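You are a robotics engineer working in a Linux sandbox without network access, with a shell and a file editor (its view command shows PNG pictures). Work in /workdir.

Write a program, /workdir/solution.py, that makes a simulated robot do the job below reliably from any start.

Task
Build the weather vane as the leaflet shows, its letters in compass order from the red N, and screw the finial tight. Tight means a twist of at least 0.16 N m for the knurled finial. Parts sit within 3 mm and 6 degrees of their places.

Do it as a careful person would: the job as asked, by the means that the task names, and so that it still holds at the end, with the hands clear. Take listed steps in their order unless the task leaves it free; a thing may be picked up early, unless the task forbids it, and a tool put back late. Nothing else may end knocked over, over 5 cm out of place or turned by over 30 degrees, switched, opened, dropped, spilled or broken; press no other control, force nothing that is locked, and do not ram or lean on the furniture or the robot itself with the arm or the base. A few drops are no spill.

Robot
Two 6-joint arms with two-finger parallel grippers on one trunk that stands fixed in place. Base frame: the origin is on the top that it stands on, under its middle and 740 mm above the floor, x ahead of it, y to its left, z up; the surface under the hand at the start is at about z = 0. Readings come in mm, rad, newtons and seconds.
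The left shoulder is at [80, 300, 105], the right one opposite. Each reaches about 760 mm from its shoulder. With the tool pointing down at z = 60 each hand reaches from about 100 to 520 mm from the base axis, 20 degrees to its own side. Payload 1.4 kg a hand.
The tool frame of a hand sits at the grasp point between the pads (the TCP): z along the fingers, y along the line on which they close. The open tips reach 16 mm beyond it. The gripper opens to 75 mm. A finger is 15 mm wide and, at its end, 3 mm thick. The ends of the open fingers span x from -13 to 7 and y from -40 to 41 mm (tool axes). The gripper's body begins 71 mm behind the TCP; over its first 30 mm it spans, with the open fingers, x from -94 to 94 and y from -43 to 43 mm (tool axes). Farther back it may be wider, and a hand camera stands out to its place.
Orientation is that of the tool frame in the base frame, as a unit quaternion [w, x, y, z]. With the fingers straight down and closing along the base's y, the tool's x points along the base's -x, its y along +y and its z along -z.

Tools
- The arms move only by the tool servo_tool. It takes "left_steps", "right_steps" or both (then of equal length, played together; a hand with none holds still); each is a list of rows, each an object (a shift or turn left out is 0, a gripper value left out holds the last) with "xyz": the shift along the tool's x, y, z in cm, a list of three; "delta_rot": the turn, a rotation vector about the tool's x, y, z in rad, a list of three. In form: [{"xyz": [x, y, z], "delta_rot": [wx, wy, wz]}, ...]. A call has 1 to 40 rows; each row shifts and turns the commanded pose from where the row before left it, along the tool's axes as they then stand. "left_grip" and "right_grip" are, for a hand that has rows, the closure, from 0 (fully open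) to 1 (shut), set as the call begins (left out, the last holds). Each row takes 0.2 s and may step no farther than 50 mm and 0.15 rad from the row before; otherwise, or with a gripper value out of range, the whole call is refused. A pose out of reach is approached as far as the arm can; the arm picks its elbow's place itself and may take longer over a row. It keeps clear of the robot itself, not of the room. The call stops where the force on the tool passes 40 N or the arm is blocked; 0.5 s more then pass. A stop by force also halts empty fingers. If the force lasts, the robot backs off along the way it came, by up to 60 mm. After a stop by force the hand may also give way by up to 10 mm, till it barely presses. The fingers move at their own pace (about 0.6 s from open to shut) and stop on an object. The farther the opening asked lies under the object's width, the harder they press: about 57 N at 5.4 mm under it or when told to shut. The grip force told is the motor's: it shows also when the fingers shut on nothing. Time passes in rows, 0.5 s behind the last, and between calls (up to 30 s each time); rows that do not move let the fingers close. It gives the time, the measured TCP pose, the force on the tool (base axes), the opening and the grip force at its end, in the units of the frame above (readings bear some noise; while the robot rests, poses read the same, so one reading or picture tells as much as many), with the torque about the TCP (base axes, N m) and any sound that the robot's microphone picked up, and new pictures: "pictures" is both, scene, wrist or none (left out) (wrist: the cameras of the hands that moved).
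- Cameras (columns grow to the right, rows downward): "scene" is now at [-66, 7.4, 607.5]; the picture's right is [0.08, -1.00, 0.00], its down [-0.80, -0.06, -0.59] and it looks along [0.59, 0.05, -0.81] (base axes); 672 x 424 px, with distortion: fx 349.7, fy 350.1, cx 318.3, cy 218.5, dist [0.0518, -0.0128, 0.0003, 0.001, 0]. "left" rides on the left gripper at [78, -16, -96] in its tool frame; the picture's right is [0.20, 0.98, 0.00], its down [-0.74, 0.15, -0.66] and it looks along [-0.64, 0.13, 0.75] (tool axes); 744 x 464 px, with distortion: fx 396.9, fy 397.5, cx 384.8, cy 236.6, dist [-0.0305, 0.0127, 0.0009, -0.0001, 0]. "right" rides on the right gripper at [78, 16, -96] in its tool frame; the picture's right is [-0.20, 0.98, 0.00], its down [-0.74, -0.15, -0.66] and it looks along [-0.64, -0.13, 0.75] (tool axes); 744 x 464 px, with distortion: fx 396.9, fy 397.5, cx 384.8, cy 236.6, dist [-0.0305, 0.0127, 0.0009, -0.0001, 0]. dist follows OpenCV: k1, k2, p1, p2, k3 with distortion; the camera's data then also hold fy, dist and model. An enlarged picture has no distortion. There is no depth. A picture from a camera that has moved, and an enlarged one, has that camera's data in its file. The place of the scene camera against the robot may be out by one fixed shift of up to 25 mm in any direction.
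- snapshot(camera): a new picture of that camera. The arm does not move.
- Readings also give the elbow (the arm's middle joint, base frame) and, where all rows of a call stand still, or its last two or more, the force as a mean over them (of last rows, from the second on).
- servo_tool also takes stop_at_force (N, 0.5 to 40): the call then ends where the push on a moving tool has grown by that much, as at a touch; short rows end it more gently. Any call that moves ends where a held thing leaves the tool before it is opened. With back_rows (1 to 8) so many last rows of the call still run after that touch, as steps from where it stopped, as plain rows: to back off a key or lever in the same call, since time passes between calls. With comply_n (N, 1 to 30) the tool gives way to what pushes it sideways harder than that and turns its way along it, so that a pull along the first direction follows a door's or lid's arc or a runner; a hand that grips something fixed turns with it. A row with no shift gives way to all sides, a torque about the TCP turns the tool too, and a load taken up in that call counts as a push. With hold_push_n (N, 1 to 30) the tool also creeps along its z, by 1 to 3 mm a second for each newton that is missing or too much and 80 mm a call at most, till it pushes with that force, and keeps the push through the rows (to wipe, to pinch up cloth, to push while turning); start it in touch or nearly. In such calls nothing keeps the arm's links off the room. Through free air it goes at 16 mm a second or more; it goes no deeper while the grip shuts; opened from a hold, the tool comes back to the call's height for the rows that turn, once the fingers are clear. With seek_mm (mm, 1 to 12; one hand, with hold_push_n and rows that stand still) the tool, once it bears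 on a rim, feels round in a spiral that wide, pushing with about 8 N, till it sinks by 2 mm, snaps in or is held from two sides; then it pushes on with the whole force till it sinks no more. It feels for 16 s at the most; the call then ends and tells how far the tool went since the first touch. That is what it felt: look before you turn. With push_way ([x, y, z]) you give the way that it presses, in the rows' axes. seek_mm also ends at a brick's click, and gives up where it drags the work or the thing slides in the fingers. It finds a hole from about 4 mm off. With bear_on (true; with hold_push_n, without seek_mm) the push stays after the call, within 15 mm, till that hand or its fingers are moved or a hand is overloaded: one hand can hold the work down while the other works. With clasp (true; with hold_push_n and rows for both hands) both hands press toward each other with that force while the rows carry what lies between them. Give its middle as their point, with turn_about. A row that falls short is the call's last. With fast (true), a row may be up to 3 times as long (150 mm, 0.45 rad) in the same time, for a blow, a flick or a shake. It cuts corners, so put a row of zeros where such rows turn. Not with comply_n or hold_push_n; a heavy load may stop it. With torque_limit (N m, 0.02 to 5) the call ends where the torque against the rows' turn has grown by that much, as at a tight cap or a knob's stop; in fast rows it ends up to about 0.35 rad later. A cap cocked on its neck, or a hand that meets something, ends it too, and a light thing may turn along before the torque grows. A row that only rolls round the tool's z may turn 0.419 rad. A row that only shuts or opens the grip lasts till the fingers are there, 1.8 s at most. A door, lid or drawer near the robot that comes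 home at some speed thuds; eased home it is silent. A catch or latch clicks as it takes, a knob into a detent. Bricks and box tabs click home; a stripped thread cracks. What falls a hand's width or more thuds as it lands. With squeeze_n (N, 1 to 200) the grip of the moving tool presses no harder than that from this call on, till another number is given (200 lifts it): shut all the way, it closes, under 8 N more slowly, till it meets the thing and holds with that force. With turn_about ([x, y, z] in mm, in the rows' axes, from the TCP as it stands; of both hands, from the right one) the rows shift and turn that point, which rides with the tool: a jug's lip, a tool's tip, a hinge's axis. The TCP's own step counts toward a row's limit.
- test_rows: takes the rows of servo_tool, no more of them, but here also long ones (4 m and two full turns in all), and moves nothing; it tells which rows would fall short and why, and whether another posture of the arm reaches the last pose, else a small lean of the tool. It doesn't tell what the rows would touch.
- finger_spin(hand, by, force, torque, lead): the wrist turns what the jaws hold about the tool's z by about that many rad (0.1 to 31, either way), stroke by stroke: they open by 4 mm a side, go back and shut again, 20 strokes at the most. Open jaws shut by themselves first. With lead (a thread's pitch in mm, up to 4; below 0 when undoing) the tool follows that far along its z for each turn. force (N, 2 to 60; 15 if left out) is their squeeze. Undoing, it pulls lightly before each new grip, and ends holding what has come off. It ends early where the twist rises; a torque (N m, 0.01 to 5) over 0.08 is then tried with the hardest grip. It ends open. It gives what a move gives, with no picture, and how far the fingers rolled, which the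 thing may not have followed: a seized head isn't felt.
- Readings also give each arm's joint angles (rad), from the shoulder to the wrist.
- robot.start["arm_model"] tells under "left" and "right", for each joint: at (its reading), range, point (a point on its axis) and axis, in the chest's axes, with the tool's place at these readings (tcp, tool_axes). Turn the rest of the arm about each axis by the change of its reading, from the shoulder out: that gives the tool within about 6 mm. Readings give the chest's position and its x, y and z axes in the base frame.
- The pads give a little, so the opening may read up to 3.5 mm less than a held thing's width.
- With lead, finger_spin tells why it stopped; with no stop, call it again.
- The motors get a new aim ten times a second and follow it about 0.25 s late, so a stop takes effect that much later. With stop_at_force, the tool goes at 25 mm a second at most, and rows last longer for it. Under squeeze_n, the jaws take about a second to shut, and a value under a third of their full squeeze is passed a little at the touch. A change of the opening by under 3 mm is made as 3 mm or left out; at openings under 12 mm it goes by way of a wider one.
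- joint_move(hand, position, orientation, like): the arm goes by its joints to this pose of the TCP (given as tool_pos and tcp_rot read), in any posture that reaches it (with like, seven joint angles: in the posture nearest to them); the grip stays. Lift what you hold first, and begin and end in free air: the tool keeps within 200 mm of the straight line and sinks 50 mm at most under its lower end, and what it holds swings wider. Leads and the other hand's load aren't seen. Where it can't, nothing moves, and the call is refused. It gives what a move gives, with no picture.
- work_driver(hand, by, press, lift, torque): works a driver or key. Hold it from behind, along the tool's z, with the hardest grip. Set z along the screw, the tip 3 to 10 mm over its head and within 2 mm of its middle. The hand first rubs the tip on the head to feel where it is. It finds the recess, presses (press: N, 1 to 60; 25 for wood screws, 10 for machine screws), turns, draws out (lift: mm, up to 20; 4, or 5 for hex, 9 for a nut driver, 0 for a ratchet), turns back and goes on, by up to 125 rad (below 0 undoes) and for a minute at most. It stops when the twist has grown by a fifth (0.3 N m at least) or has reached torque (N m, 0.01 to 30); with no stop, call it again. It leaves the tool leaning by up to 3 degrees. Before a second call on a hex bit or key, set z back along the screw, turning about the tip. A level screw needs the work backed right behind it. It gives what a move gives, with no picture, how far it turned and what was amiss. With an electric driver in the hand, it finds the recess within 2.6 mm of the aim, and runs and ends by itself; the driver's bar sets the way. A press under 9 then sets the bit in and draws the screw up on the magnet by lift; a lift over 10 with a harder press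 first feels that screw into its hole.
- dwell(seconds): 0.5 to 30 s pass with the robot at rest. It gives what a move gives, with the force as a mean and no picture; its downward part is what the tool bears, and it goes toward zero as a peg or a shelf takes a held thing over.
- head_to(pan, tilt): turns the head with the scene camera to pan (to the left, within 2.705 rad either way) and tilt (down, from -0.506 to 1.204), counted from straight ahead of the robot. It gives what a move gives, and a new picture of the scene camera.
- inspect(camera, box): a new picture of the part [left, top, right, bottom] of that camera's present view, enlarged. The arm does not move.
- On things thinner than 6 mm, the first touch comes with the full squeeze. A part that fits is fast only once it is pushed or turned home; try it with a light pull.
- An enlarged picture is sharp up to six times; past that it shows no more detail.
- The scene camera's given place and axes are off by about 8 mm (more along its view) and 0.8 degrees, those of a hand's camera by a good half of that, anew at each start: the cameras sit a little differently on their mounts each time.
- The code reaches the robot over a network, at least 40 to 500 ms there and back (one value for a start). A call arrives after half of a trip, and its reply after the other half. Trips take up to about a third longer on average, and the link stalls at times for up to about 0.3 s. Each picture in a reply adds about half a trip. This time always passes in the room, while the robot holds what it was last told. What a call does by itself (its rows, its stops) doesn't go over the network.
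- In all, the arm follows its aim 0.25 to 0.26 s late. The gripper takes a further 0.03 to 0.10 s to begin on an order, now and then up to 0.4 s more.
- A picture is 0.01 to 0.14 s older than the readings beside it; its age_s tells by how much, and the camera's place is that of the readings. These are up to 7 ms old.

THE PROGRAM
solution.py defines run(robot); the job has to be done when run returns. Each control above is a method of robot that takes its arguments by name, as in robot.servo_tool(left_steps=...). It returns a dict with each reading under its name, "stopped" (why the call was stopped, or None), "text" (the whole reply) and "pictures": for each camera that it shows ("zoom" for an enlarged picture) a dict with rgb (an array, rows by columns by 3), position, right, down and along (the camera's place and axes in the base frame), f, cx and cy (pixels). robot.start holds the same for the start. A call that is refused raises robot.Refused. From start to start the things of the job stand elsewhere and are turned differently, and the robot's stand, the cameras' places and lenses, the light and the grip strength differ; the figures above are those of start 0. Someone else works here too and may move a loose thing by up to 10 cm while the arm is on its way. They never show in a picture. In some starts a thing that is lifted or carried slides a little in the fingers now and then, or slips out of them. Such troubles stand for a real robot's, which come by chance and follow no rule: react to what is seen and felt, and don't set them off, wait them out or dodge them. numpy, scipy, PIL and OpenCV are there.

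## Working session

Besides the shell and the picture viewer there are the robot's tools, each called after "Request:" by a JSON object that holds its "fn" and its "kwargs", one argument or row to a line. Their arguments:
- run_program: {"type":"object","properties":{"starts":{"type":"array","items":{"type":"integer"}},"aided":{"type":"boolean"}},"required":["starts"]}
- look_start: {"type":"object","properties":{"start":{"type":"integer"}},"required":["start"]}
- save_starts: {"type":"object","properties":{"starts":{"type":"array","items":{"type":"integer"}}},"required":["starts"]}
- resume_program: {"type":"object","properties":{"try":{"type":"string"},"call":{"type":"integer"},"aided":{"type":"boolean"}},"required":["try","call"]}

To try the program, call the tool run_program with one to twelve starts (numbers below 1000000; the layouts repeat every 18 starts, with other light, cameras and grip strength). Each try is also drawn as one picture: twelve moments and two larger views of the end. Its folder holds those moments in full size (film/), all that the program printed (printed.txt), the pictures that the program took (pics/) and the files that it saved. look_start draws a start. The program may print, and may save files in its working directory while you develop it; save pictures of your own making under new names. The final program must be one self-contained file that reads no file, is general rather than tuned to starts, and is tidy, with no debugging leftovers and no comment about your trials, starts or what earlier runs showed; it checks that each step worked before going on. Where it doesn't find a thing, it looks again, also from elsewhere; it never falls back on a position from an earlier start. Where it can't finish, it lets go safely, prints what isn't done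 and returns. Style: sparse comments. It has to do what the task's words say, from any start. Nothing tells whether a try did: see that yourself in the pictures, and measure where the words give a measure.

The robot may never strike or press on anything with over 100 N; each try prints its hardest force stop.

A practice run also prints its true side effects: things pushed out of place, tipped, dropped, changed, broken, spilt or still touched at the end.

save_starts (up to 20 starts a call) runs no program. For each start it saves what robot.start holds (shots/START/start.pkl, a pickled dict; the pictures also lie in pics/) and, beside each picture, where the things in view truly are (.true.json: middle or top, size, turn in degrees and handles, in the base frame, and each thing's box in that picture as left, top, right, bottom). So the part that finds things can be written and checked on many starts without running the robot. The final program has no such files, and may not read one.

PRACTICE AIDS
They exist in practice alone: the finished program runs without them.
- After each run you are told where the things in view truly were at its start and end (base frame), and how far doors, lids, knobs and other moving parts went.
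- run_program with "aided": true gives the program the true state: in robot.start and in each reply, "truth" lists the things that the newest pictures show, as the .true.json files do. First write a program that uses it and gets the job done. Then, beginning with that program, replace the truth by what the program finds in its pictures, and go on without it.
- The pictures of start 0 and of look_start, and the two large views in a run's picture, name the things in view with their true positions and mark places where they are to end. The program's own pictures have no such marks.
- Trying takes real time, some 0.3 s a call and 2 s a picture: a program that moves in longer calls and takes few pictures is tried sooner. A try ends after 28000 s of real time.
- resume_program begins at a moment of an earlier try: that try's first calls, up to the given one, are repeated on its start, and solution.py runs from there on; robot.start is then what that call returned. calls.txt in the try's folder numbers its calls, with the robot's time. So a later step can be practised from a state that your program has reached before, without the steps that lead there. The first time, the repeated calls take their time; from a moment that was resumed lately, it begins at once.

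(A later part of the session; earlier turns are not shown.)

Request:
{"fn": "run_program", "kwargs": {
  "starts": [12,13,14,15,16,17],
  "aided": true
}}

```text
start 12: the program ran to its end; ended at 8 s after 13 calls; force stops 0; side effects: none; picture: runs/011_start12/film.png
truly, at the start (base frame, mm): weather vane foot middle [184.0, 117.0, 126.0], turned 6.0 degrees; long sleeve middle [337.0, 116.0, 25.0], turned 99.0 degrees; four-way hub middle [170.0, 352.0, 11.0], turned 165.0 degrees; north letter middle [419.0, 403.0, 44.0], turned 108.0 degrees; east letter middle [298.0, 362.0, 44.0], turned 108.0 degrees; south letter middle [480.0, 423.0, 44.0], turned 108.0 degrees; west letter middle [359.0, 382.0, 44.0], turned 108.0 degrees; long sleeve middle [588.0, 77.0, 25.0], turned 47.0 degrees; three-way hub middle [608.0, -61.0, 11.0], turned -81.0 degrees; wind cup middle [492.0, -191.0, 23.0], turned 70.0 degrees; wind cup middle [537.0, 41.0, 9.0], turned 149.0 degrees; wind cup middle [312.0, -35.0, 9.0], turned 133.0 degrees; brass sleeve middle [378.0, 65.0, 20.0], turned 180.0 degrees; copper fish pointer middle [330.0, -111.0, 16.0], turned -179.0 degrees; knurled finial middle [138.0, -114.0, 14.0], turned 3.0 degrees; letter rack middle [395.0, 374.0, 16.0], turned 108.0 degrees
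truly, at the end (base frame, mm): weather vane foot middle [184.0, 117.0, 126.0], turned 6.0 degrees; long sleeve middle [337.0, 116.0, 25.0], turned 99.0 degrees; four-way hub middle [170.0, 352.0, 11.0], turned 165.0 degrees; north letter middle [419.0, 403.0, 44.0], turned 108.0 degrees; east letter middle [298.0, 362.0, 44.0], turned 108.0 degrees; south letter middle [480.0, 423.0, 44.0], turned 108.0 degrees; west letter middle [359.0, 382.0, 44.0], turned 108.0 degrees; long sleeve middle [588.0, 77.0, 25.0], turned 47.0 degrees; three-way hub middle [608.0, -61.0, 11.0], turned -81.0 degrees; wind cup middle [492.0, -191.0, 23.0], turned 70.0 degrees; wind cup middle [537.0, 41.0, 9.0], turned 149.0 degrees; wind cup middle [312.0, -35.0, 9.0], turned 133.0 degrees; brass sleeve middle [378.0, 65.0, 20.0], turned 180.0 degrees; copper fish pointer middle [330.0, -111.0, 16.0], turned -179.0 degrees; knurled finial middle [138.0, -114.0, 14.0], turned 3.0 degrees; letter rack middle [395.0, 374.0, 16.0], turned 108.0 degrees

start 13: the program ran to its end; ended at 9 s after 13 calls; force stops 0; side effects: none; picture: runs/011_start13/film.png
truly, at the start (base frame, mm): weather vane foot middle [305.0, 104.0, 126.0], turned 108.0 degrees; long sleeve middle [421.0, 115.0, 25.0], turned -39.0 degrees; four-way hub middle [147.0, 38.0, 11.0], turned 10.0 degrees; north letter middle [341.0, 309.0, 44.0], turned 77.0 degrees; east letter middle [216.0, 337.0, 44.0], turned 77.0 degrees; south letter middle [403.0, 294.0, 44.0], turned 77.0 degrees; west letter middle [279.0, 323.0, 44.0], turned 77.0 degrees; three-way hub middle [228.0, -394.0, 11.0], turned 180.0 degrees; wind cup middle [205.0, -152.0, 9.0], turned 26.0 degrees; wind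 cup middle [200.0, -275.0, 11.0], turned -33.0 degrees; wind cup middle [339.0, -349.0, 9.0], turned -13.0 degrees; brass sleeve middle [512.0, -89.0, 20.0], turned 6.0 degrees; copper fish pointer middle [401.0, -219.0, 26.0], turned 90.0 degrees; knurled finial middle [529.0, 62.0, 14.0], turned -40.0 degrees; letter rack middle [305.0, 297.0, 16.0], turned 77.0 degrees; wind cup rack middle [331.0, -220.0, 22.0], turned -89.0 degrees
truly, at the end (base frame, mm): weather vane foot middle [305.0, 104.0, 126.0], turned 108.0 degrees; long sleeve middle [421.0, 115.0, 25.0], turned -39.0 degrees; four-way hub middle [147.0, 38.0, 11.0], turned 10.0 degrees; north letter middle [341.0, 309.0, 44.0], turned 77.0 degrees; east letter middle [216.0, 337.0, 44.0], turned 77.0 degrees; south letter middle [403.0, 294.0, 44.0], turned 77.0 degrees; west letter middle [279.0, 323.0, 44.0], turned 77.0 degrees; long sleeve middle [262.0, 452.0, 25.0], turned -23.0 degrees; three-way hub middle [228.0, -394.0, 11.0], turned 180.0 degrees; wind cup middle [205.0, -152.0, 9.0], turned 26.0 degrees; wind cup middle [200.0, -275.0, 11.0], turned -33.0 degrees; wind cup middle [339.0, -349.0, 9.0], turned -13.0 degrees; brass sleeve middle [512.0, -89.0, 20.0], turned 6.0 degrees; copper fish pointer middle [401.0, -219.0, 26.0], turned 90.0 degrees; knurled finial middle [529.0, 62.0, 14.0], turned -40.0 degrees; letter rack middle [305.0, 297.0, 16.0], turned 77.0 degrees

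start 14: the program ran to its end; ended at 14 s after 13 calls; force stops 0; side effects: none; picture: runs/011_start14/film.png
truly, at the start (base frame, mm): weather vane foot middle [250.0, -113.0, 126.0], turned 75.0 degrees; long sleeve middle [185.0, -229.0, 25.0], turned -18.0 degrees; four-way hub middle [386.0, -111.0, 11.0], turned 17.0 degrees; north letter middle [309.0, 190.0, 44.0], turned 71.0 degrees; east letter middle [188.0, 230.0, 44.0], turned 72.0 degrees; south letter middle [370.0, 169.0, 44.0], turned 72.0 degrees; west letter middle [248.0, 210.0, 44.0], turned 72.0 degrees; long sleeve middle [318.0, 62.0, 25.0], turned -63.0 degrees; three-way hub middle [525.0, -169.0, 11.0], turned 36.0 degrees; wind cup middle [204.0, -371.0, 9.0], turned 155.0 degrees; wind cup middle [537.0, -502.0, 9.0], turned -34.0 degrees; wind cup middle [610.0, -298.0, 9.0], turned 34.0 degrees; brass sleeve middle [370.0, -185.0, 20.0], turned 174.0 degrees; copper fish pointer middle [326.0, -491.0, 16.0], turned 179.0 degrees; knurled finial middle [395.0, -29.0, 14.0], turned -162.0 degrees; wind cup rack middle [395.0, -390.0, 22.0], turned -90.0 degrees
truly, at the end (base frame, mm): weather vane foot middle [250.0, -113.0, 126.0], turned 75.0 degrees; long sleeve middle [185.0, -229.0, 25.0], turned -18.0 degrees; four-way hub middle [386.0, -111.0, 11.0], turned 17.0 degrees; north letter middle [309.0, 190.0, 44.0], turned 71.0 degrees; east letter middle [188.0, 230.0, 44.0], turned 72.0 degrees; south letter middle [370.0, 169.0, 44.0], turned 72.0 degrees; west letter middle [248.0, 210.0, 44.0], turned 72.0 degrees; long sleeve middle [318.0, 62.0, 25.0], turned -63.0 degrees; three-way hub middle [525.0, -169.0, 11.0], turned 36.0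 degrees; wind cup middle [204.0, -371.0, 9.0], turned 155.0 degrees; wind cup middle [537.0, -502.0, 9.0], turned -34.0 degrees; wind cup middle [610.0, -298.0, 9.0], turned 34.0 degrees; brass sleeve middle [370.0, -185.0, 20.0], turned 174.0 degrees; copper fish pointer middle [326.0, -491.0, 16.0], turned 179.0 degrees; knurled finial middle [395.0, -29.0, 14.0], turned -162.0 degrees; wind cup rack middle [395.0, -390.0, 22.0], turned -90.0 degrees

start 15: the program ran to its end; ended at 10 s after 13 calls; force stops 0; side effects: none; picture: runs/011_start15/film.png
truly, at the start (base frame, mm): weather vane foot middle [547.0, -86.0, 126.0], turned 84.0 degrees; long sleeve middle [369.0, 394.0, 25.0], turned -108.0 degrees; four-way hub middle [350.0, -142.0, 11.0], turned -143.0 degrees; north letter middle [432.0, 245.0, 44.0], turned 97.0 degrees; east letter middle [305.0, 230.0, 44.0], turned 97.0 degrees; south letter middle [496.0, 252.0, 44.0], turned 97.0 degrees; west letter middle [369.0, 237.0, 44.0], turned 97.0 degrees; long sleeve middle [183.0, -67.0, 25.0], turned -102.0 degrees; three-way hub middle [613.0, -288.0, 11.0], turned -61.0 degrees; wind cup middle [185.0, -322.0, 11.0], turned -135.0 degrees; wind cup middle [498.0, -421.0, 9.0], turned -10.0 degrees; wind cup middle [436.0, -306.0, 21.0], turned 120.0 degrees; brass sleeve middle [286.0, 70.0, 20.0], turned 117.0 degrees; copper fish pointer middle [364.0, -83.0, 23.0], turned -127.0 degrees; knurled finial middle [363.0, 74.0, 14.0], turned 50.0 degrees; wind cup rack middle [348.0, -286.0, 22.0], turned -89.0 degrees
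truly, at the end (base frame, mm): weather vane foot middle [547.0, -86.0, 126.0], turned 84.0 degrees; long sleeve middle [369.0, 394.0, 25.0], turned -108.0 degrees; four-way hub middle [350.0, -142.0, 11.0], turned -143.0 degrees; north letter middle [432.0, 245.0, 44.0], turned 97.0 degrees; east letter middle [305.0, 230.0, 44.0], turned 97.0 degrees; south letter middle [496.0, 252.0, 44.0], turned 97.0 degrees; west letter middle [369.0, 237.0, 44.0], turned 97.0 degrees; long sleeve middle [183.0, -67.0, 25.0], turned -102.0 degrees; three-way hub middle [613.0, -288.0, 11.0], turned -61.0 degrees; wind cup middle [185.0, -322.0, 11.0], turned -135.0 degrees; wind cup middle [498.0, -421.0, 9.0], turned -10.0 degrees; wind cup middle [436.0, -306.0, 21.0], turned 120.0 degrees; brass sleeve middle [286.0, 70.0, 20.0], turned 117.0 degrees; copper fish pointer middle [364.0, -83.0, 23.0], turned -127.0 degrees; knurled finial middle [363.0, 74.0, 14.0], turned 50.0 degrees

start 16: the program ran to its end; ended at 12 s after 13 calls; force stops 0; side effects: none; picture: runs/011_start16/film.png
truly, at the start (base frame, mm): weather vane foot middle [139.0, 137.0, 126.0], turned 124.0 degrees; long sleeve middle [327.0, 286.0, 25.0], turned -11.0 degrees; four-way hub middle [209.0, 375.0, 11.0], turned -180.0 degrees; north letter middle [417.0, 479.0, 44.0], turned 98.0 degrees; east letter middle [291.0, 463.0, 44.0], turned 98.0 degrees; south letter middle [481.0, 488.0, 44.0], turned 98.0 degrees; west letter middle [354.0, 471.0, 44.0], turned 98.0 degrees; long sleeve middle [426.0, 225.0, 25.0], turned 53.0 degrees; three-way hub middle [345.0, 161.0, 11.0], turned 107.0 degrees; wind cup middle [289.0, -180.0, 9.0], turned 87.0 degrees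; wind cup middle [627.0, -141.0, 11.0], turned -112.0 degrees; wind cup middle [360.0, 99.0, 9.0], turned 172.0 degrees; brass sleeve middle [329.0, 3.0, 20.0], turned 133.0 degrees; copper fish pointer middle [581.0, 170.0, 16.0], turned -42.0 degrees; knurled finial middle [508.0, 42.0, 14.0], turned -123.0 degrees; wind cup rack middle [474.0, -118.0, 22.0], turned -73.0 degrees
truly, at the end (base frame, mm): weather vane foot middle [139.0, 137.0, 126.0], turned 124.0 degrees; long sleeve middle [327.0, 286.0, 25.0], turned -11.0 degrees; four-way hub middle [209.0, 375.0, 11.0], turned -180.0 degrees; north letter middle [417.0, 479.0, 44.0], turned 98.0 degrees; south letter middle [481.0, 488.0, 44.0], turned 98.0 degrees; west letter middle [354.0, 471.0, 44.0], turned 98.0 degrees; long sleeve middle [426.0, 225.0, 25.0], turned 53.0 degrees; three-way hub middle [345.0, 161.0, 11.0], turned 107.0 degrees; wind cup middle [289.0, -180.0, 9.0], turned 87.0 degrees; wind cup middle [627.0, -141.0, 11.0], turned -112.0 degrees; wind cup middle [360.0, 99.0, 9.0], turned 172.0 degrees; brass sleeve middle [329.0, 3.0, 20.0], turned 133.0 degrees; copper fish pointer middle [581.0, 170.0, 16.0], turned -42.0 degrees; knurled finial middle [508.0, 42.0, 14.0], turned -123.0 degrees; amber gift box middle [180.0, -850.0, 11.0], turned -10.0 degrees; letter rack middle [388.0, 456.0, 16.0], turned 98.0 degrees

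start 17: the program ran to its end; ended at 8 s after 13 calls; force stops 0; side effects: none; picture: runs/011_start17/film.png
truly, at the start (base frame, mm): weather vane foot middle [242.0, -8.0, 126.0], turned -97.0 degrees; long sleeve middle [474.0, 109.0, 25.0], turned 74.0 degrees; four-way hub middle [501.0, 26.0, 11.0], turned 83.0 degrees; north letter middle [436.0, 312.0, 44.0], turned 95.0 degrees; east letter middle [308.0, 302.0, 44.0], turned 95.0 degrees; south letter middle [500.0, 317.0, 44.0], turned 95.0 degrees; west letter middle [372.0, 307.0, 44.0], turned 95.0 degrees; long sleeve middle [214.0, 313.0, 25.0], turned -30.0 degrees; three-way hub middle [598.0, -325.0, 11.0], turned 150.0 degrees; wind cup middle [500.0, -174.0, 9.0], turned 111.0 degrees; wind cup middle [256.0, -232.0, 12.0], turned 71.0 degrees; wind cup middle [449.0, -385.0, 9.0], turned -166.0 degrees; brass sleeve middle [230.0, -143.0, 20.0], turned 8.0 degrees; copper fish pointer middle [610.0, -250.0, 14.0], turned 116.0 degrees; knurled finial middle [398.0, 2.0, 14.0], turned 147.0 degrees; letter rack middle [406.0, 290.0, 16.0], turned 95.0 degrees
truly, at the end (base frame, mm): weather vane foot middle [242.0, -8.0, 126.0], turned -97.0 degrees; long sleeve middle [474.0, 109.0, 25.0], turned 74.0 degrees; four-way hub middle [501.0, 26.0, 11.0], turned 83.0 degrees; north letter middle [436.0, 312.0, 44.0], turned 95.0 degrees; east letter middle [308.0, 302.0, 44.0], turned 95.0 degrees; south letter middle [500.0, 317.0, 44.0], turned 95.0 degrees; west letter middle [372.0, 307.0, 44.0], turned 95.0 degrees; long sleeve middle [214.0, 313.0, 25.0], turned -30.0 degrees; three-way hub middle [598.0, -325.0, 11.0], turned 150.0 degrees; wind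 cup middle [500.0, -174.0, 9.0], turned 111.0 degrees; wind cup middle [256.0, -232.0, 12.0], turned 71.0 degrees; wind cup middle [449.0, -385.0, 9.0], turned -166.0 degrees; brass sleeve middle [230.0, -143.0, 20.0], turned 8.0 degrees; copper fish pointer middle [610.0, -250.0, 14.0], turned 116.0 degrees; knurled finial middle [398.0, 2.0, 14.0], turned 147.0 degrees; wind cup rack middle [358.0, -308.0, 22.0], turned -91.0 degrees
```

```bash
cd /workdir; mkdir -p survey; for d in runs/01[01]_start*; do n=${d##*start}; cp $d/survey.pkl survey/$n.pkl; done; ls survey | wc -l; python3 -c "
import pickle
s,r,full,tiles,wr=pickle.load(open('survey/0.pkl','rb'))
print(full.keys()); print(type(full['truth']), len(full['truth']))
for t in tiles: print(t['f'],t['cx'],t['cy'],t['rgb'].shape,t['rgb'].mean((0,1)).round())"
```

```text
18
dict_keys(['stopped', 'text', 'time_s', 'left_tool_pos', 'left_tcp_rot', 'left_ft_force', 'left_wrist_torque', 'left_gripper_width', 'left_grip_force', 'left_joint angles', 'left_elbow', 'right_tool_pos', 'right_tcp_rot', 'right_ft_force', 'right_wrist_torque', 'right_gripper_width', 'right_grip_force', 'right_joint angles', 'right_elbow', 'chest position', 'chest axes', 'head pan, tilt', 'truth', 'pictures'])
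<class 'list'> 16
1026.1 913.3 628.4 (422, 672, 3) [173. 152. 120.]
1020.8 285.6 628.9 (422, 672, 3) [142. 119.  83.]
1027.2 -336.7 627.1 (422, 672, 3) [113.  96.  68.]
1017.4 910.4 229.9 (422, 672, 3) [179. 153. 111.]
1015.1 285.7 229.8 (422, 672, 3) [217. 190. 143.]
1021.4 -331.0 229.8 (422, 672, 3) [158. 140. 108.]
1025.5 913.2 -168.9 (422, 672, 3) [185. 165. 129.]
1020.5 285.4 -169.4 (422, 672, 3) [239. 218. 173.]
1027.2 -336.7 -167.7 (422, 672, 3) [175. 156. 121.]
```

```bash
cd /workdir; ls; wc -l src/* dev/*; cat src/a_kin.py
```

```text
dev
pics
runs
shots
solution.py
src
start0
survey
  138 src/a_kin.py
  113 src/b_solid.py
  120 src/c_parts.py
  244 src/d_fit.py
   12 dev/an4.py
    9 dev/an5.py
   20 dev/e1.py
   12 dev/e2.py
   25 dev/e3.py
   18 dev/e4.py
   27 dev/e5.py
   12 dev/e6.py
   12 dev/g1.py
   24 dev/g2.py
   24 dev/g3.py
   28 dev/g4.py
   70 dev/geo.py
    9 dev/mont.py
   18 dev/ov1.py
   13 dev/t_kin.py
   23 dev/vis.py
   49 dev/xlib.py
 1020 total
import math
import numpy as np
import cv2
from scipy.spatial import ConvexHull
from scipy.spatial.transform import Rotation as Rot

EX, EY, EZ = np.eye(3)
SIDE = {'left': 1.0, 'right': -1.0}
OTHER = {'left': 'right', 'right': 'left'}


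# ---------------------------------------------------------------- geometry

def vec(*a):
    return np.array(a, float)


def norm(v):
    return float(np.linalg.norm(v))


def unit(v):
    v = np.asarray(v, float)
    return v / (np.linalg.norm(v) + 1e-12)


def wrap(a, period=2 * math.pi):
    return (a + period / 2) % period - period / 2


def rot(v):
    return cv2.Rodrigues(np.asarray(v, float).reshape(3, 1))[0]


def rotvec(R):
    return Rot.from_matrix(R).as_rotvec()


def rx(a):
    c, s = math.cos(a), math.sin(a)
    return np.array([[1, 0, 0], [0, c, -s], [0, s, c]])


def ry(a):
    c, s = math.cos(a), math.sin(a)
    return np.array([[c, 0, s], [0, 1, 0], [-s, 0, c]])


def rz(a):
    c, s = math.cos(a), math.sin(a)
    return np.array([[c, -s, 0], [s, c, 0], [0, 0, 1]])


def pose(p=(0, 0, 0), R=None):
    T = np.eye(4)
    T[:3, 3] = p
    if R is not None:
        T[:3, :3] = R
    return T


def inv(T):
    return pose(-T[:3, :3].T @ T[:3, 3], T[:3, :3].T)


def apply(T, P):
    return np.asarray(P, float) @ T[:3, :3].T + T[:3, 3]


def shifted(T, d):
    return pose(T[:3, 3] + d, T[:3, :3])


def turned(T, v, about):
    R = rot(v)
    return pose(about + R @ (T[:3, 3] - about), R @ T[:3, :3])


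def tool_rot(azimuth, lean=0.0, roll=0.0):
    """Fingers down, swung out by lean toward azimuth, then rolled about their own axis."""
    return rz(azimuth) @ ry(math.pi - lean) @ rz(roll)


# ---------------------------------------------------------------- arm kinematics

BASE_X, BASE_Y, SHOULDER_R, SHOULDER_Z = 60.0, 300.0, 20.0, 104.9
UPPER, FORE, FORE_BEND, WRIST = 264.05, 252.25, 0.2400, 73.9
TCP_IN_WRIST = vec(44.0, 0.0, 166.35)
Q_LOW = vec(-2.583, -1.536, 0.035, -1.536, -1.536, -2.059)
Q_HIGH = vec(2.583, 2.059, 3.054, 1.536, 1.536, 2.059)


def base_of(hand):
    return vec(BASE_X, BASE_Y * SIDE[hand], 0.0)


def arm_points(hand, q):
    """Shoulder, elbow, wrist pitch joint, wrist centre and the tool pose."""
    A = rz(q[0])
    s = base_of(hand) + A @ vec(SHOULDER_R, 0, SHOULDER_Z)
    e = s + A @ vec(math.sin(q[1]), 0, math.cos(q[1])) * UPPER
    a = q[1] + q[2] - FORE_BEND
    w = e + A @ vec(math.sin(a), 0, math.cos(a)) * FORE
    H = A @ ry(q[1] + q[2] + q[3])
    c = w + H[:, 2] * WRIST
    R = H @ rx(q[4]) @ rz(q[5])
    return s, e, w, c, pose(c + R @ TCP_IN_WRIST, R)


def fk(hand, q):
    return arm_points(hand, q)[4]


def ik(hand, T):
    R = T[:3, :3]
    c = T[:3, 3] - R @ TCP_IN_WRIST - base_of(hand)
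    q0 = math.atan2(c[1], c[0])
    M = rz(-q0) @ R
    q4 = -math.asin(max(-1.0, min(1.0, M[1, 2])))
    pitch = math.atan2(M[0, 2], M[2, 2])
    if pitch < -0.5:
        pitch += 2 * math.pi
    q5 = math.atan2(M[1, 0], M[1, 1])
    r = math.hypot(c[0], c[1]) - SHOULDER_R - WRIST * math.sin(pitch)
    z = c[2] - SHOULDER_Z - WRIST * math.cos(pitch)
    k = (r * r + z * z - UPPER ** 2 - FORE ** 2) / (2 * UPPER * FORE)
    if abs(k) >= 1:
        return None
    b = math.acos(k)
    q1 = math.atan2(r, z) - math.atan2(FORE * math.sin(b), UPPER + FORE * math.cos(b))
    q2 = b + FORE_BEND
    return vec(q0, q1, q2, pitch - q1 - q2, q4, q5)


def joint_margin(q):
    if q is None:
        return -1.0
    return float(min((q - Q_LOW).min(), (Q_HIGH - q).min(), q[2] - FORE_BEND - 0.2))
```

```bash
cd /workdir; cat src/b_solid.py src/c_parts.py
```

```text
# ---------------------------------------------------------------- solids

class Piece:
    """A convex piece: its planes, and its edges with the normals on either side."""

    def __init__(self, points):
        points = np.asarray(points, float)
        hull = ConvexHull(points)
        self.points = points[hull.vertices]
        self.planes = hull.equations[np.unique(np.round(hull.equations, 4), axis=0, return_index=True)[1]]
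        self.centre = (self.points.min(0) + self.points.max(0)) / 2
        self.radius = float(np.linalg.norm(self.points - self.centre, axis=1).max())
        f, k = np.nonzero(hull.neighbors > np.arange(len(hull.simplices))[:, None])
        na, nb = hull.equations[f, :3], hull.equations[hull.neighbors[f, k], :3]
        bent = (na * nb).sum(1) < 0.99995
        a, b = points[hull.simplices[f, (k + 1) % 3]], points[hull.simplices[f, (k + 2) % 3]]
        self.edges = a[bent], b[bent], na[bent], nb[bent]

    def depth(self, P):
        return (P @ self.planes[:, :3].T + self.planes[:, 3]).max(1)


def box(centre, size, R=np.eye(3)):
    corners = np.array([(x, y, z) for x in (-1, 1) for y in (-1, 1) for z in (-1, 1)]) * size / 2
    return Piece(corners @ R.T + centre)


def ring(r, z, n):
    a = np.arange(n) * 2 * math.pi / n
    r = r * (1 + 0.25 * (math.pi / n) ** 2)
    return np.c_[r * np.cos(a), r * np.sin(a), np.full(n, float(z))]


def lathe(profile, n=32, T=np.eye(4)):
    return Piece(apply(T, np.vstack([ring(r, z, n) for r, z in profile])))


def rod(x0, x1, z, r):
    return lathe([(r, x0), (r, x1)], 20, pose((0, 0, z), ry(math.pi / 2)))


def plate(outline, thick):
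    return Piece([(x, y, z) for x, z in outline for y in (-thick / 2, thick / 2)])


def stroke(a, b, width, thick):
    a, b = vec(*a), vec(*b)
    t = unit(b - a)
    n = vec(-t[1], t[0]) * width / 2
    return plate([a - n, a + n, b + n, b - n], thick)


class Solid:
    """Convex pieces, plus outlines (points, normal) drawn on their faces, such as the mouths of holes."""

    def __init__(self, pieces, marks=(), step=1.2):
        self.pieces = pieces
        self.points = np.vstack([p.points for p in pieces])
        self.centre = (self.points.min(0) + self.points.max(0)) / 2
        self.radius = float(np.linalg.norm(self.points - self.centre, axis=1).max())
        sets = [p.edges + (np.full(len(p.edges[0]), i),) for i, p in enumerate(pieces)]
        for loop, n in marks:
            loop = np.asarray(loop, float)
            owner = int(np.argmin([abs(p.depth(loop).max()) for p in pieces]))
            n = np.tile(n, (len(loop), 1))
            sets.append((loop, np.roll(loop, 1, 0), n, n, np.full(len(loop), owner)))
        a, b, na, nb, owner = (np.concatenate(x) for x in zip(*sets))
        length = np.linalg.norm(b - a, axis=1)
        count = np.maximum(1, np.round(length / step)).astype(int)
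        e = np.repeat(np.arange(len(a)), count)
        s = (np.arange(len(e)) - np.repeat(np.cumsum(count) - count, count) + 0.5) / count[e]
        P = a[e] + (b - a)[e] * s[:, None]
        keep = np.ones(len(P), bool)
        for i, p in enumerate(pieces):
            keep &= (owner[e] == i) | (p.depth(P) > 0.05)
        e = e[keep]
        self.P, self.tangent = P[keep], ((b - a) / length[:, None])[e]
        self.na, self.nb, self.owner, self.length = na[e], nb[e], owner[e], (length / count)[e]
        bend = (self.na * self.nb).sum(1)
        self.sharp = (bend < 0.75) | (bend > 0.99999)
        self.da, self.db = (self.na * self.P).sum(1), (self.nb * self.P).sum(1)

    def edges_from(self, eye):
        """Indices of the edge points that face an eye, and which of them lie on the outline."""
        fa, fb = self.na @ eye > self.da, self.nb @ eye > self.db
        rim = fa != fb
        i = np.nonzero(rim | (self.sharp & fa))[0]
        return i, rim[i]

    def hides(self, eye, P, owner=None, grow=-0.05):
        hidden = np.zeros(len(P), bool)
        D = eye - P
        dd = (D * D).sum(1)

        def near(c, r):
            t = np.clip(((c - P) * D).sum(1) / dd, 0, 1)
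            return ((P + D * t[:, None] - c) ** 2).sum(1) < (r + max(grow, 0)) ** 2

        if not near(self.centre, self.radius).any():
            return hidden
        for k, p in enumerate(self.pieces):
            test = near(p.centre, p.radius) & ~hidden
            if owner is not None:
                test &= owner != k
            i = np.nonzero(test)[0]
            if len(i):
                out = P[i] @ p.planes[:, :3].T + p.planes[:, 3] - grow
                rate = D[i] @ p.planes[:, :3].T + 1e-9
                t = -out / rate
                hidden[i] = np.where(rate < 0, t, 0).max(1) < np.where(rate > 0, t, 1).min(1)
        return hidden


# ---------------------------------------------------------------- the parts (mm; origin on the bore or peg, at the seat)

MAST_TOP, COLLAR, BORE = 252.0, 26.0, 4.4
HUB_HEIGHT, SOCKET_R, PEG = 22.0, 21.3, 18.0
RACK_SEAT, RACK_X, RACK_PITCH = 32.0, -25.0, 64.0


def drum(r, z0, z1, bevel=0.6, n=40):
    return lathe([(r - bevel, z0), (r, z0 + bevel), (r, z1 - bevel), (r - bevel, z1)], n)


def square(centre, width):
    return np.array([(-1, -1, 0), (1, -1, 0), (1, 1, 0), (-1, 1, 0)]) * width / 2 + centre


def beads(a, b, r):
    """Balls (x, y, z, radius) along a line: the shape that is kept clear of."""
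    n = int(norm(vec(*b) - a) / max(r, 4.0)) + 2
    return np.c_[np.linspace(a, b, n), np.full(n, float(r))]


def bore_marks(height):
    return [(ring(BORE, height, 24), EZ), (ring(BORE, 0, 24), -EZ)]


def pegged(width):
    peg = Piece([(x * w, y * w, z) for x in (-1, 1) for y in (-1, 1) for w, z in ((4, 0), (4, 2 - PEG), (2.5, -PEG))])
    return [box((0, 0, 7), vec(width, width, 14)), peg], [beads((0, 0, 6.5), (0, 0, 7.5), 7.5), beads((0, 0, -4), (0, 0, -14), 4.6)]


class Kind:
    def __init__(self, name, colour, pieces, balls, marks=(), step=1.2):
        self.name, self.colour = name, colour
        self.solid = Solid(pieces, marks, step)
        self.balls = np.vstack(balls).astype(float)


def make_sleeve(name, colour, height):
    return Kind(name, colour, [drum(9, 0, height)], [beads((0, 0, 8), (0, 0, height - 8), 9.5)], bore_marks(height))


def make_hub(name, colour, ways):
    turns = [rz(k * 2 * math.pi / ways) for k in range(ways)]
    pieces = [drum(14.5, 0, HUB_HEIGHT)] + [box(R @ vec(SOCKET_R, 0, 11), vec(14.6, 14.6, HUB_HEIGHT), R) for R in turns]
    marks = bore_marks(HUB_HEIGHT) + [(square(vec(SOCKET_R, 0, HUB_HEIGHT), 8.7) @ R.T, EZ) for R in turns]
    balls = [beads(R @ vec(r, 0, 7), R @ vec(r, 0, 15), 8.3) for R in turns for r in (7, SOCKET_R)]
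    return Kind(name, colour, pieces, balls, marks)


def make_letter(name, colour, *lines):
    pieces, balls = pegged(12.6)
    pieces.append(rod(6.3, 85, 7, 3))
    balls.append(beads((10, 0, 7), (82, 0, 7), 3))
    for line in lines:
        for a, b in zip(line, line[1:]):
            pieces.append(stroke(a, b, 5, 4))
            balls.append(beads((a[0], 0, a[1]), (b[0], 0, b[1]), 2.8))
    return Kind(name, colour, pieces, balls)


def make_cup():
    pieces, balls = pegged(12.3)
    bowl = pose((56.8, 3, 7), rx(math.pi / 2))
    pieces += [rod(6.1, 36.3, 7, 3), lathe([(21 * math.cos(a), 21 * math.sin(a)) for a in np.linspace(0, 1.5, 9)], 32, bowl)]
    balls += [beads((9, 0, 7), (36, 0, 7), 3), [(56.8, -6, 7, 12)],
              np.c_[apply(bowl, ring(16.5, 4, 14)), np.full(14, 5)], np.c_[apply(bowl, ring(11, 11, 8)), np.full(8, 5.5)]]
    return Kind('wind cup', 'steel', pieces, balls, [(apply(bowl, ring(19.9, 0, 40)), EY)])


def make_fish():
    def both(points):
        return [(x, 13 + s * z) for x, z in points for s in (1, -1)]

    pieces = [drum(10, 0, 26), rod(-24, 77, 13, 3), plate(both([(77, 12), (106, 0.1)]), 5),
              plate(both([(-23.5, 3), (-31, 11), (-53, 18), (-79.5, 14), (-104, 2.7)]), 1.8),
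              plate(both([(-104, 2.7), (-124, 17)]), 1.8)]
    balls = [beads((0, 0, 8), (0, 0, 18), 10.5), beads((-120, 0, 13), (-13, 0, 13), 3), beads((13, 0, 13), (103, 0, 13), 3)]
    for s in (1, -1):
        for line in ([(-32, 8), (-53, 15), (-79, 11), (-97, 3)], [(-111, 4), (-122, 14)], [(79, 9), (95, 2)]):
            balls += [beads((a[0], 0, 13 + s * a[1]), (b[0], 0, 13 + s * b[1]), 3) for a, b in zip(line, line[1:])]
    return Kind('fish pointer', 'copper', pieces, balls, bore_marks(26), 1.6)


def make_finial():
    pieces = [drum(8, 0, 5, 0.5, 32), lathe([(13.4, 5.4), (14, 6), (14, 15.8), (13.4, 16.4), (5, 19)], 40),
              lathe([(5, 19), (3.2, 22.3)], 20), lathe([(3.2, 22.3), (6.1, 25), (6.7, 27), (6, 29), (2.8, 34.2)], 20),
              lathe([(2.8, 34.2), (0.9, 42)], 12)]
    balls = [np.c_[ring(8.5, 11, 10), np.full(10, 6)], [(0, 0, 7, 8), (0, 0, 27, 7), (0, 0, 34, 3), (0, 0, 39, 3)]]
    return Kind('finial', 'brass', pieces, balls, [(ring(4.3, 0, 24), -EZ)], 1.0)


def make_foot():
    pieces = [lathe([(68, 0), (68, 8), (66, 10), (16, 18)], 96), lathe([(16, 18), (16, COLLAR)], 40),
              lathe([(4, COLLAR), (4, 241), (3.8, 241.5), (3.8, 250.8), (2.9, MAST_TOP)], 24)]
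    balls = [np.c_[ring(r, z, n), np.full(n, 9)] for r, z, n in ((60, 3, 36), (45, 5, 24), (30, 7, 16), (9, 18, 6))]
    return Kind('foot', 'dark', pieces, balls + [beads((0, 0, COLLAR), (0, 0, MAST_TOP - 3), 4.2)], step=2.0)


def board_balls(length, width=100.0):
    return [beads((x, 6 - length / 2, 5), (x, length / 2 - 6, 5), 8.0) for x in np.linspace(6 - width / 2, width / 2 - 6, 8)]


def make_letter_rack():
    ys = RACK_PITCH * (np.arange(4) - 1.5)
    pieces = [box((0, 0, 6), vec(100, 250, 12))] + [box((RACK_X, y, 22), vec(14.6, 14.6, 20)) for y in ys]
    return Kind('letter rack', 'wood', pieces, board_balls(250) + [beads((RACK_X, y, 16), (RACK_X, y, 24), 8.5) for y in ys], step=2.5)


S_HALF = [(10.5, 11), (4.4, 15.5), (-3.7, 15.5), (-10, 12), (-11, 6.5), (-7.5, 2)]
LONG_SLEEVE, BRASS_SLEEVE = make_sleeve('long sleeve', 'dark', 50), make_sleeve('brass sleeve', 'brass', 40)
HUB4, HUB3 = make_hub('four-way hub', 'dark', 4), make_hub('three-way hub', 'steel', 3)
CUP, FISH, FINIAL, FOOT, LETTER_RACK = make_cup(), make_fish(), make_finial(), make_foot(), make_letter_rack()
# clockwise as seen from above
LETTERS = [make_letter('north letter', 'red', [(57.7, 44.6), (57.7, 11.8), (82.3, 44.6), (82.3, 11.8)]),
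           make_letter('east letter', 'brass', [(67.7 + 11.8 * math.cos(a), 28 + 16 * math.sin(a)) for a in np.arange(13) * math.pi / 6],
                       [(53.4, 10.8), (82, 45.2)]),
           make_letter('south letter', 'brass', [(69 + x, 28.3 + z) for x, z in S_HALF + [(-x, -z) for x, z in S_HALF[::-1]]]),
           make_letter('west letter', 'brass', [(55.2, 44.6), (68.7, 12.2), (82.2, 44.6)])]
```

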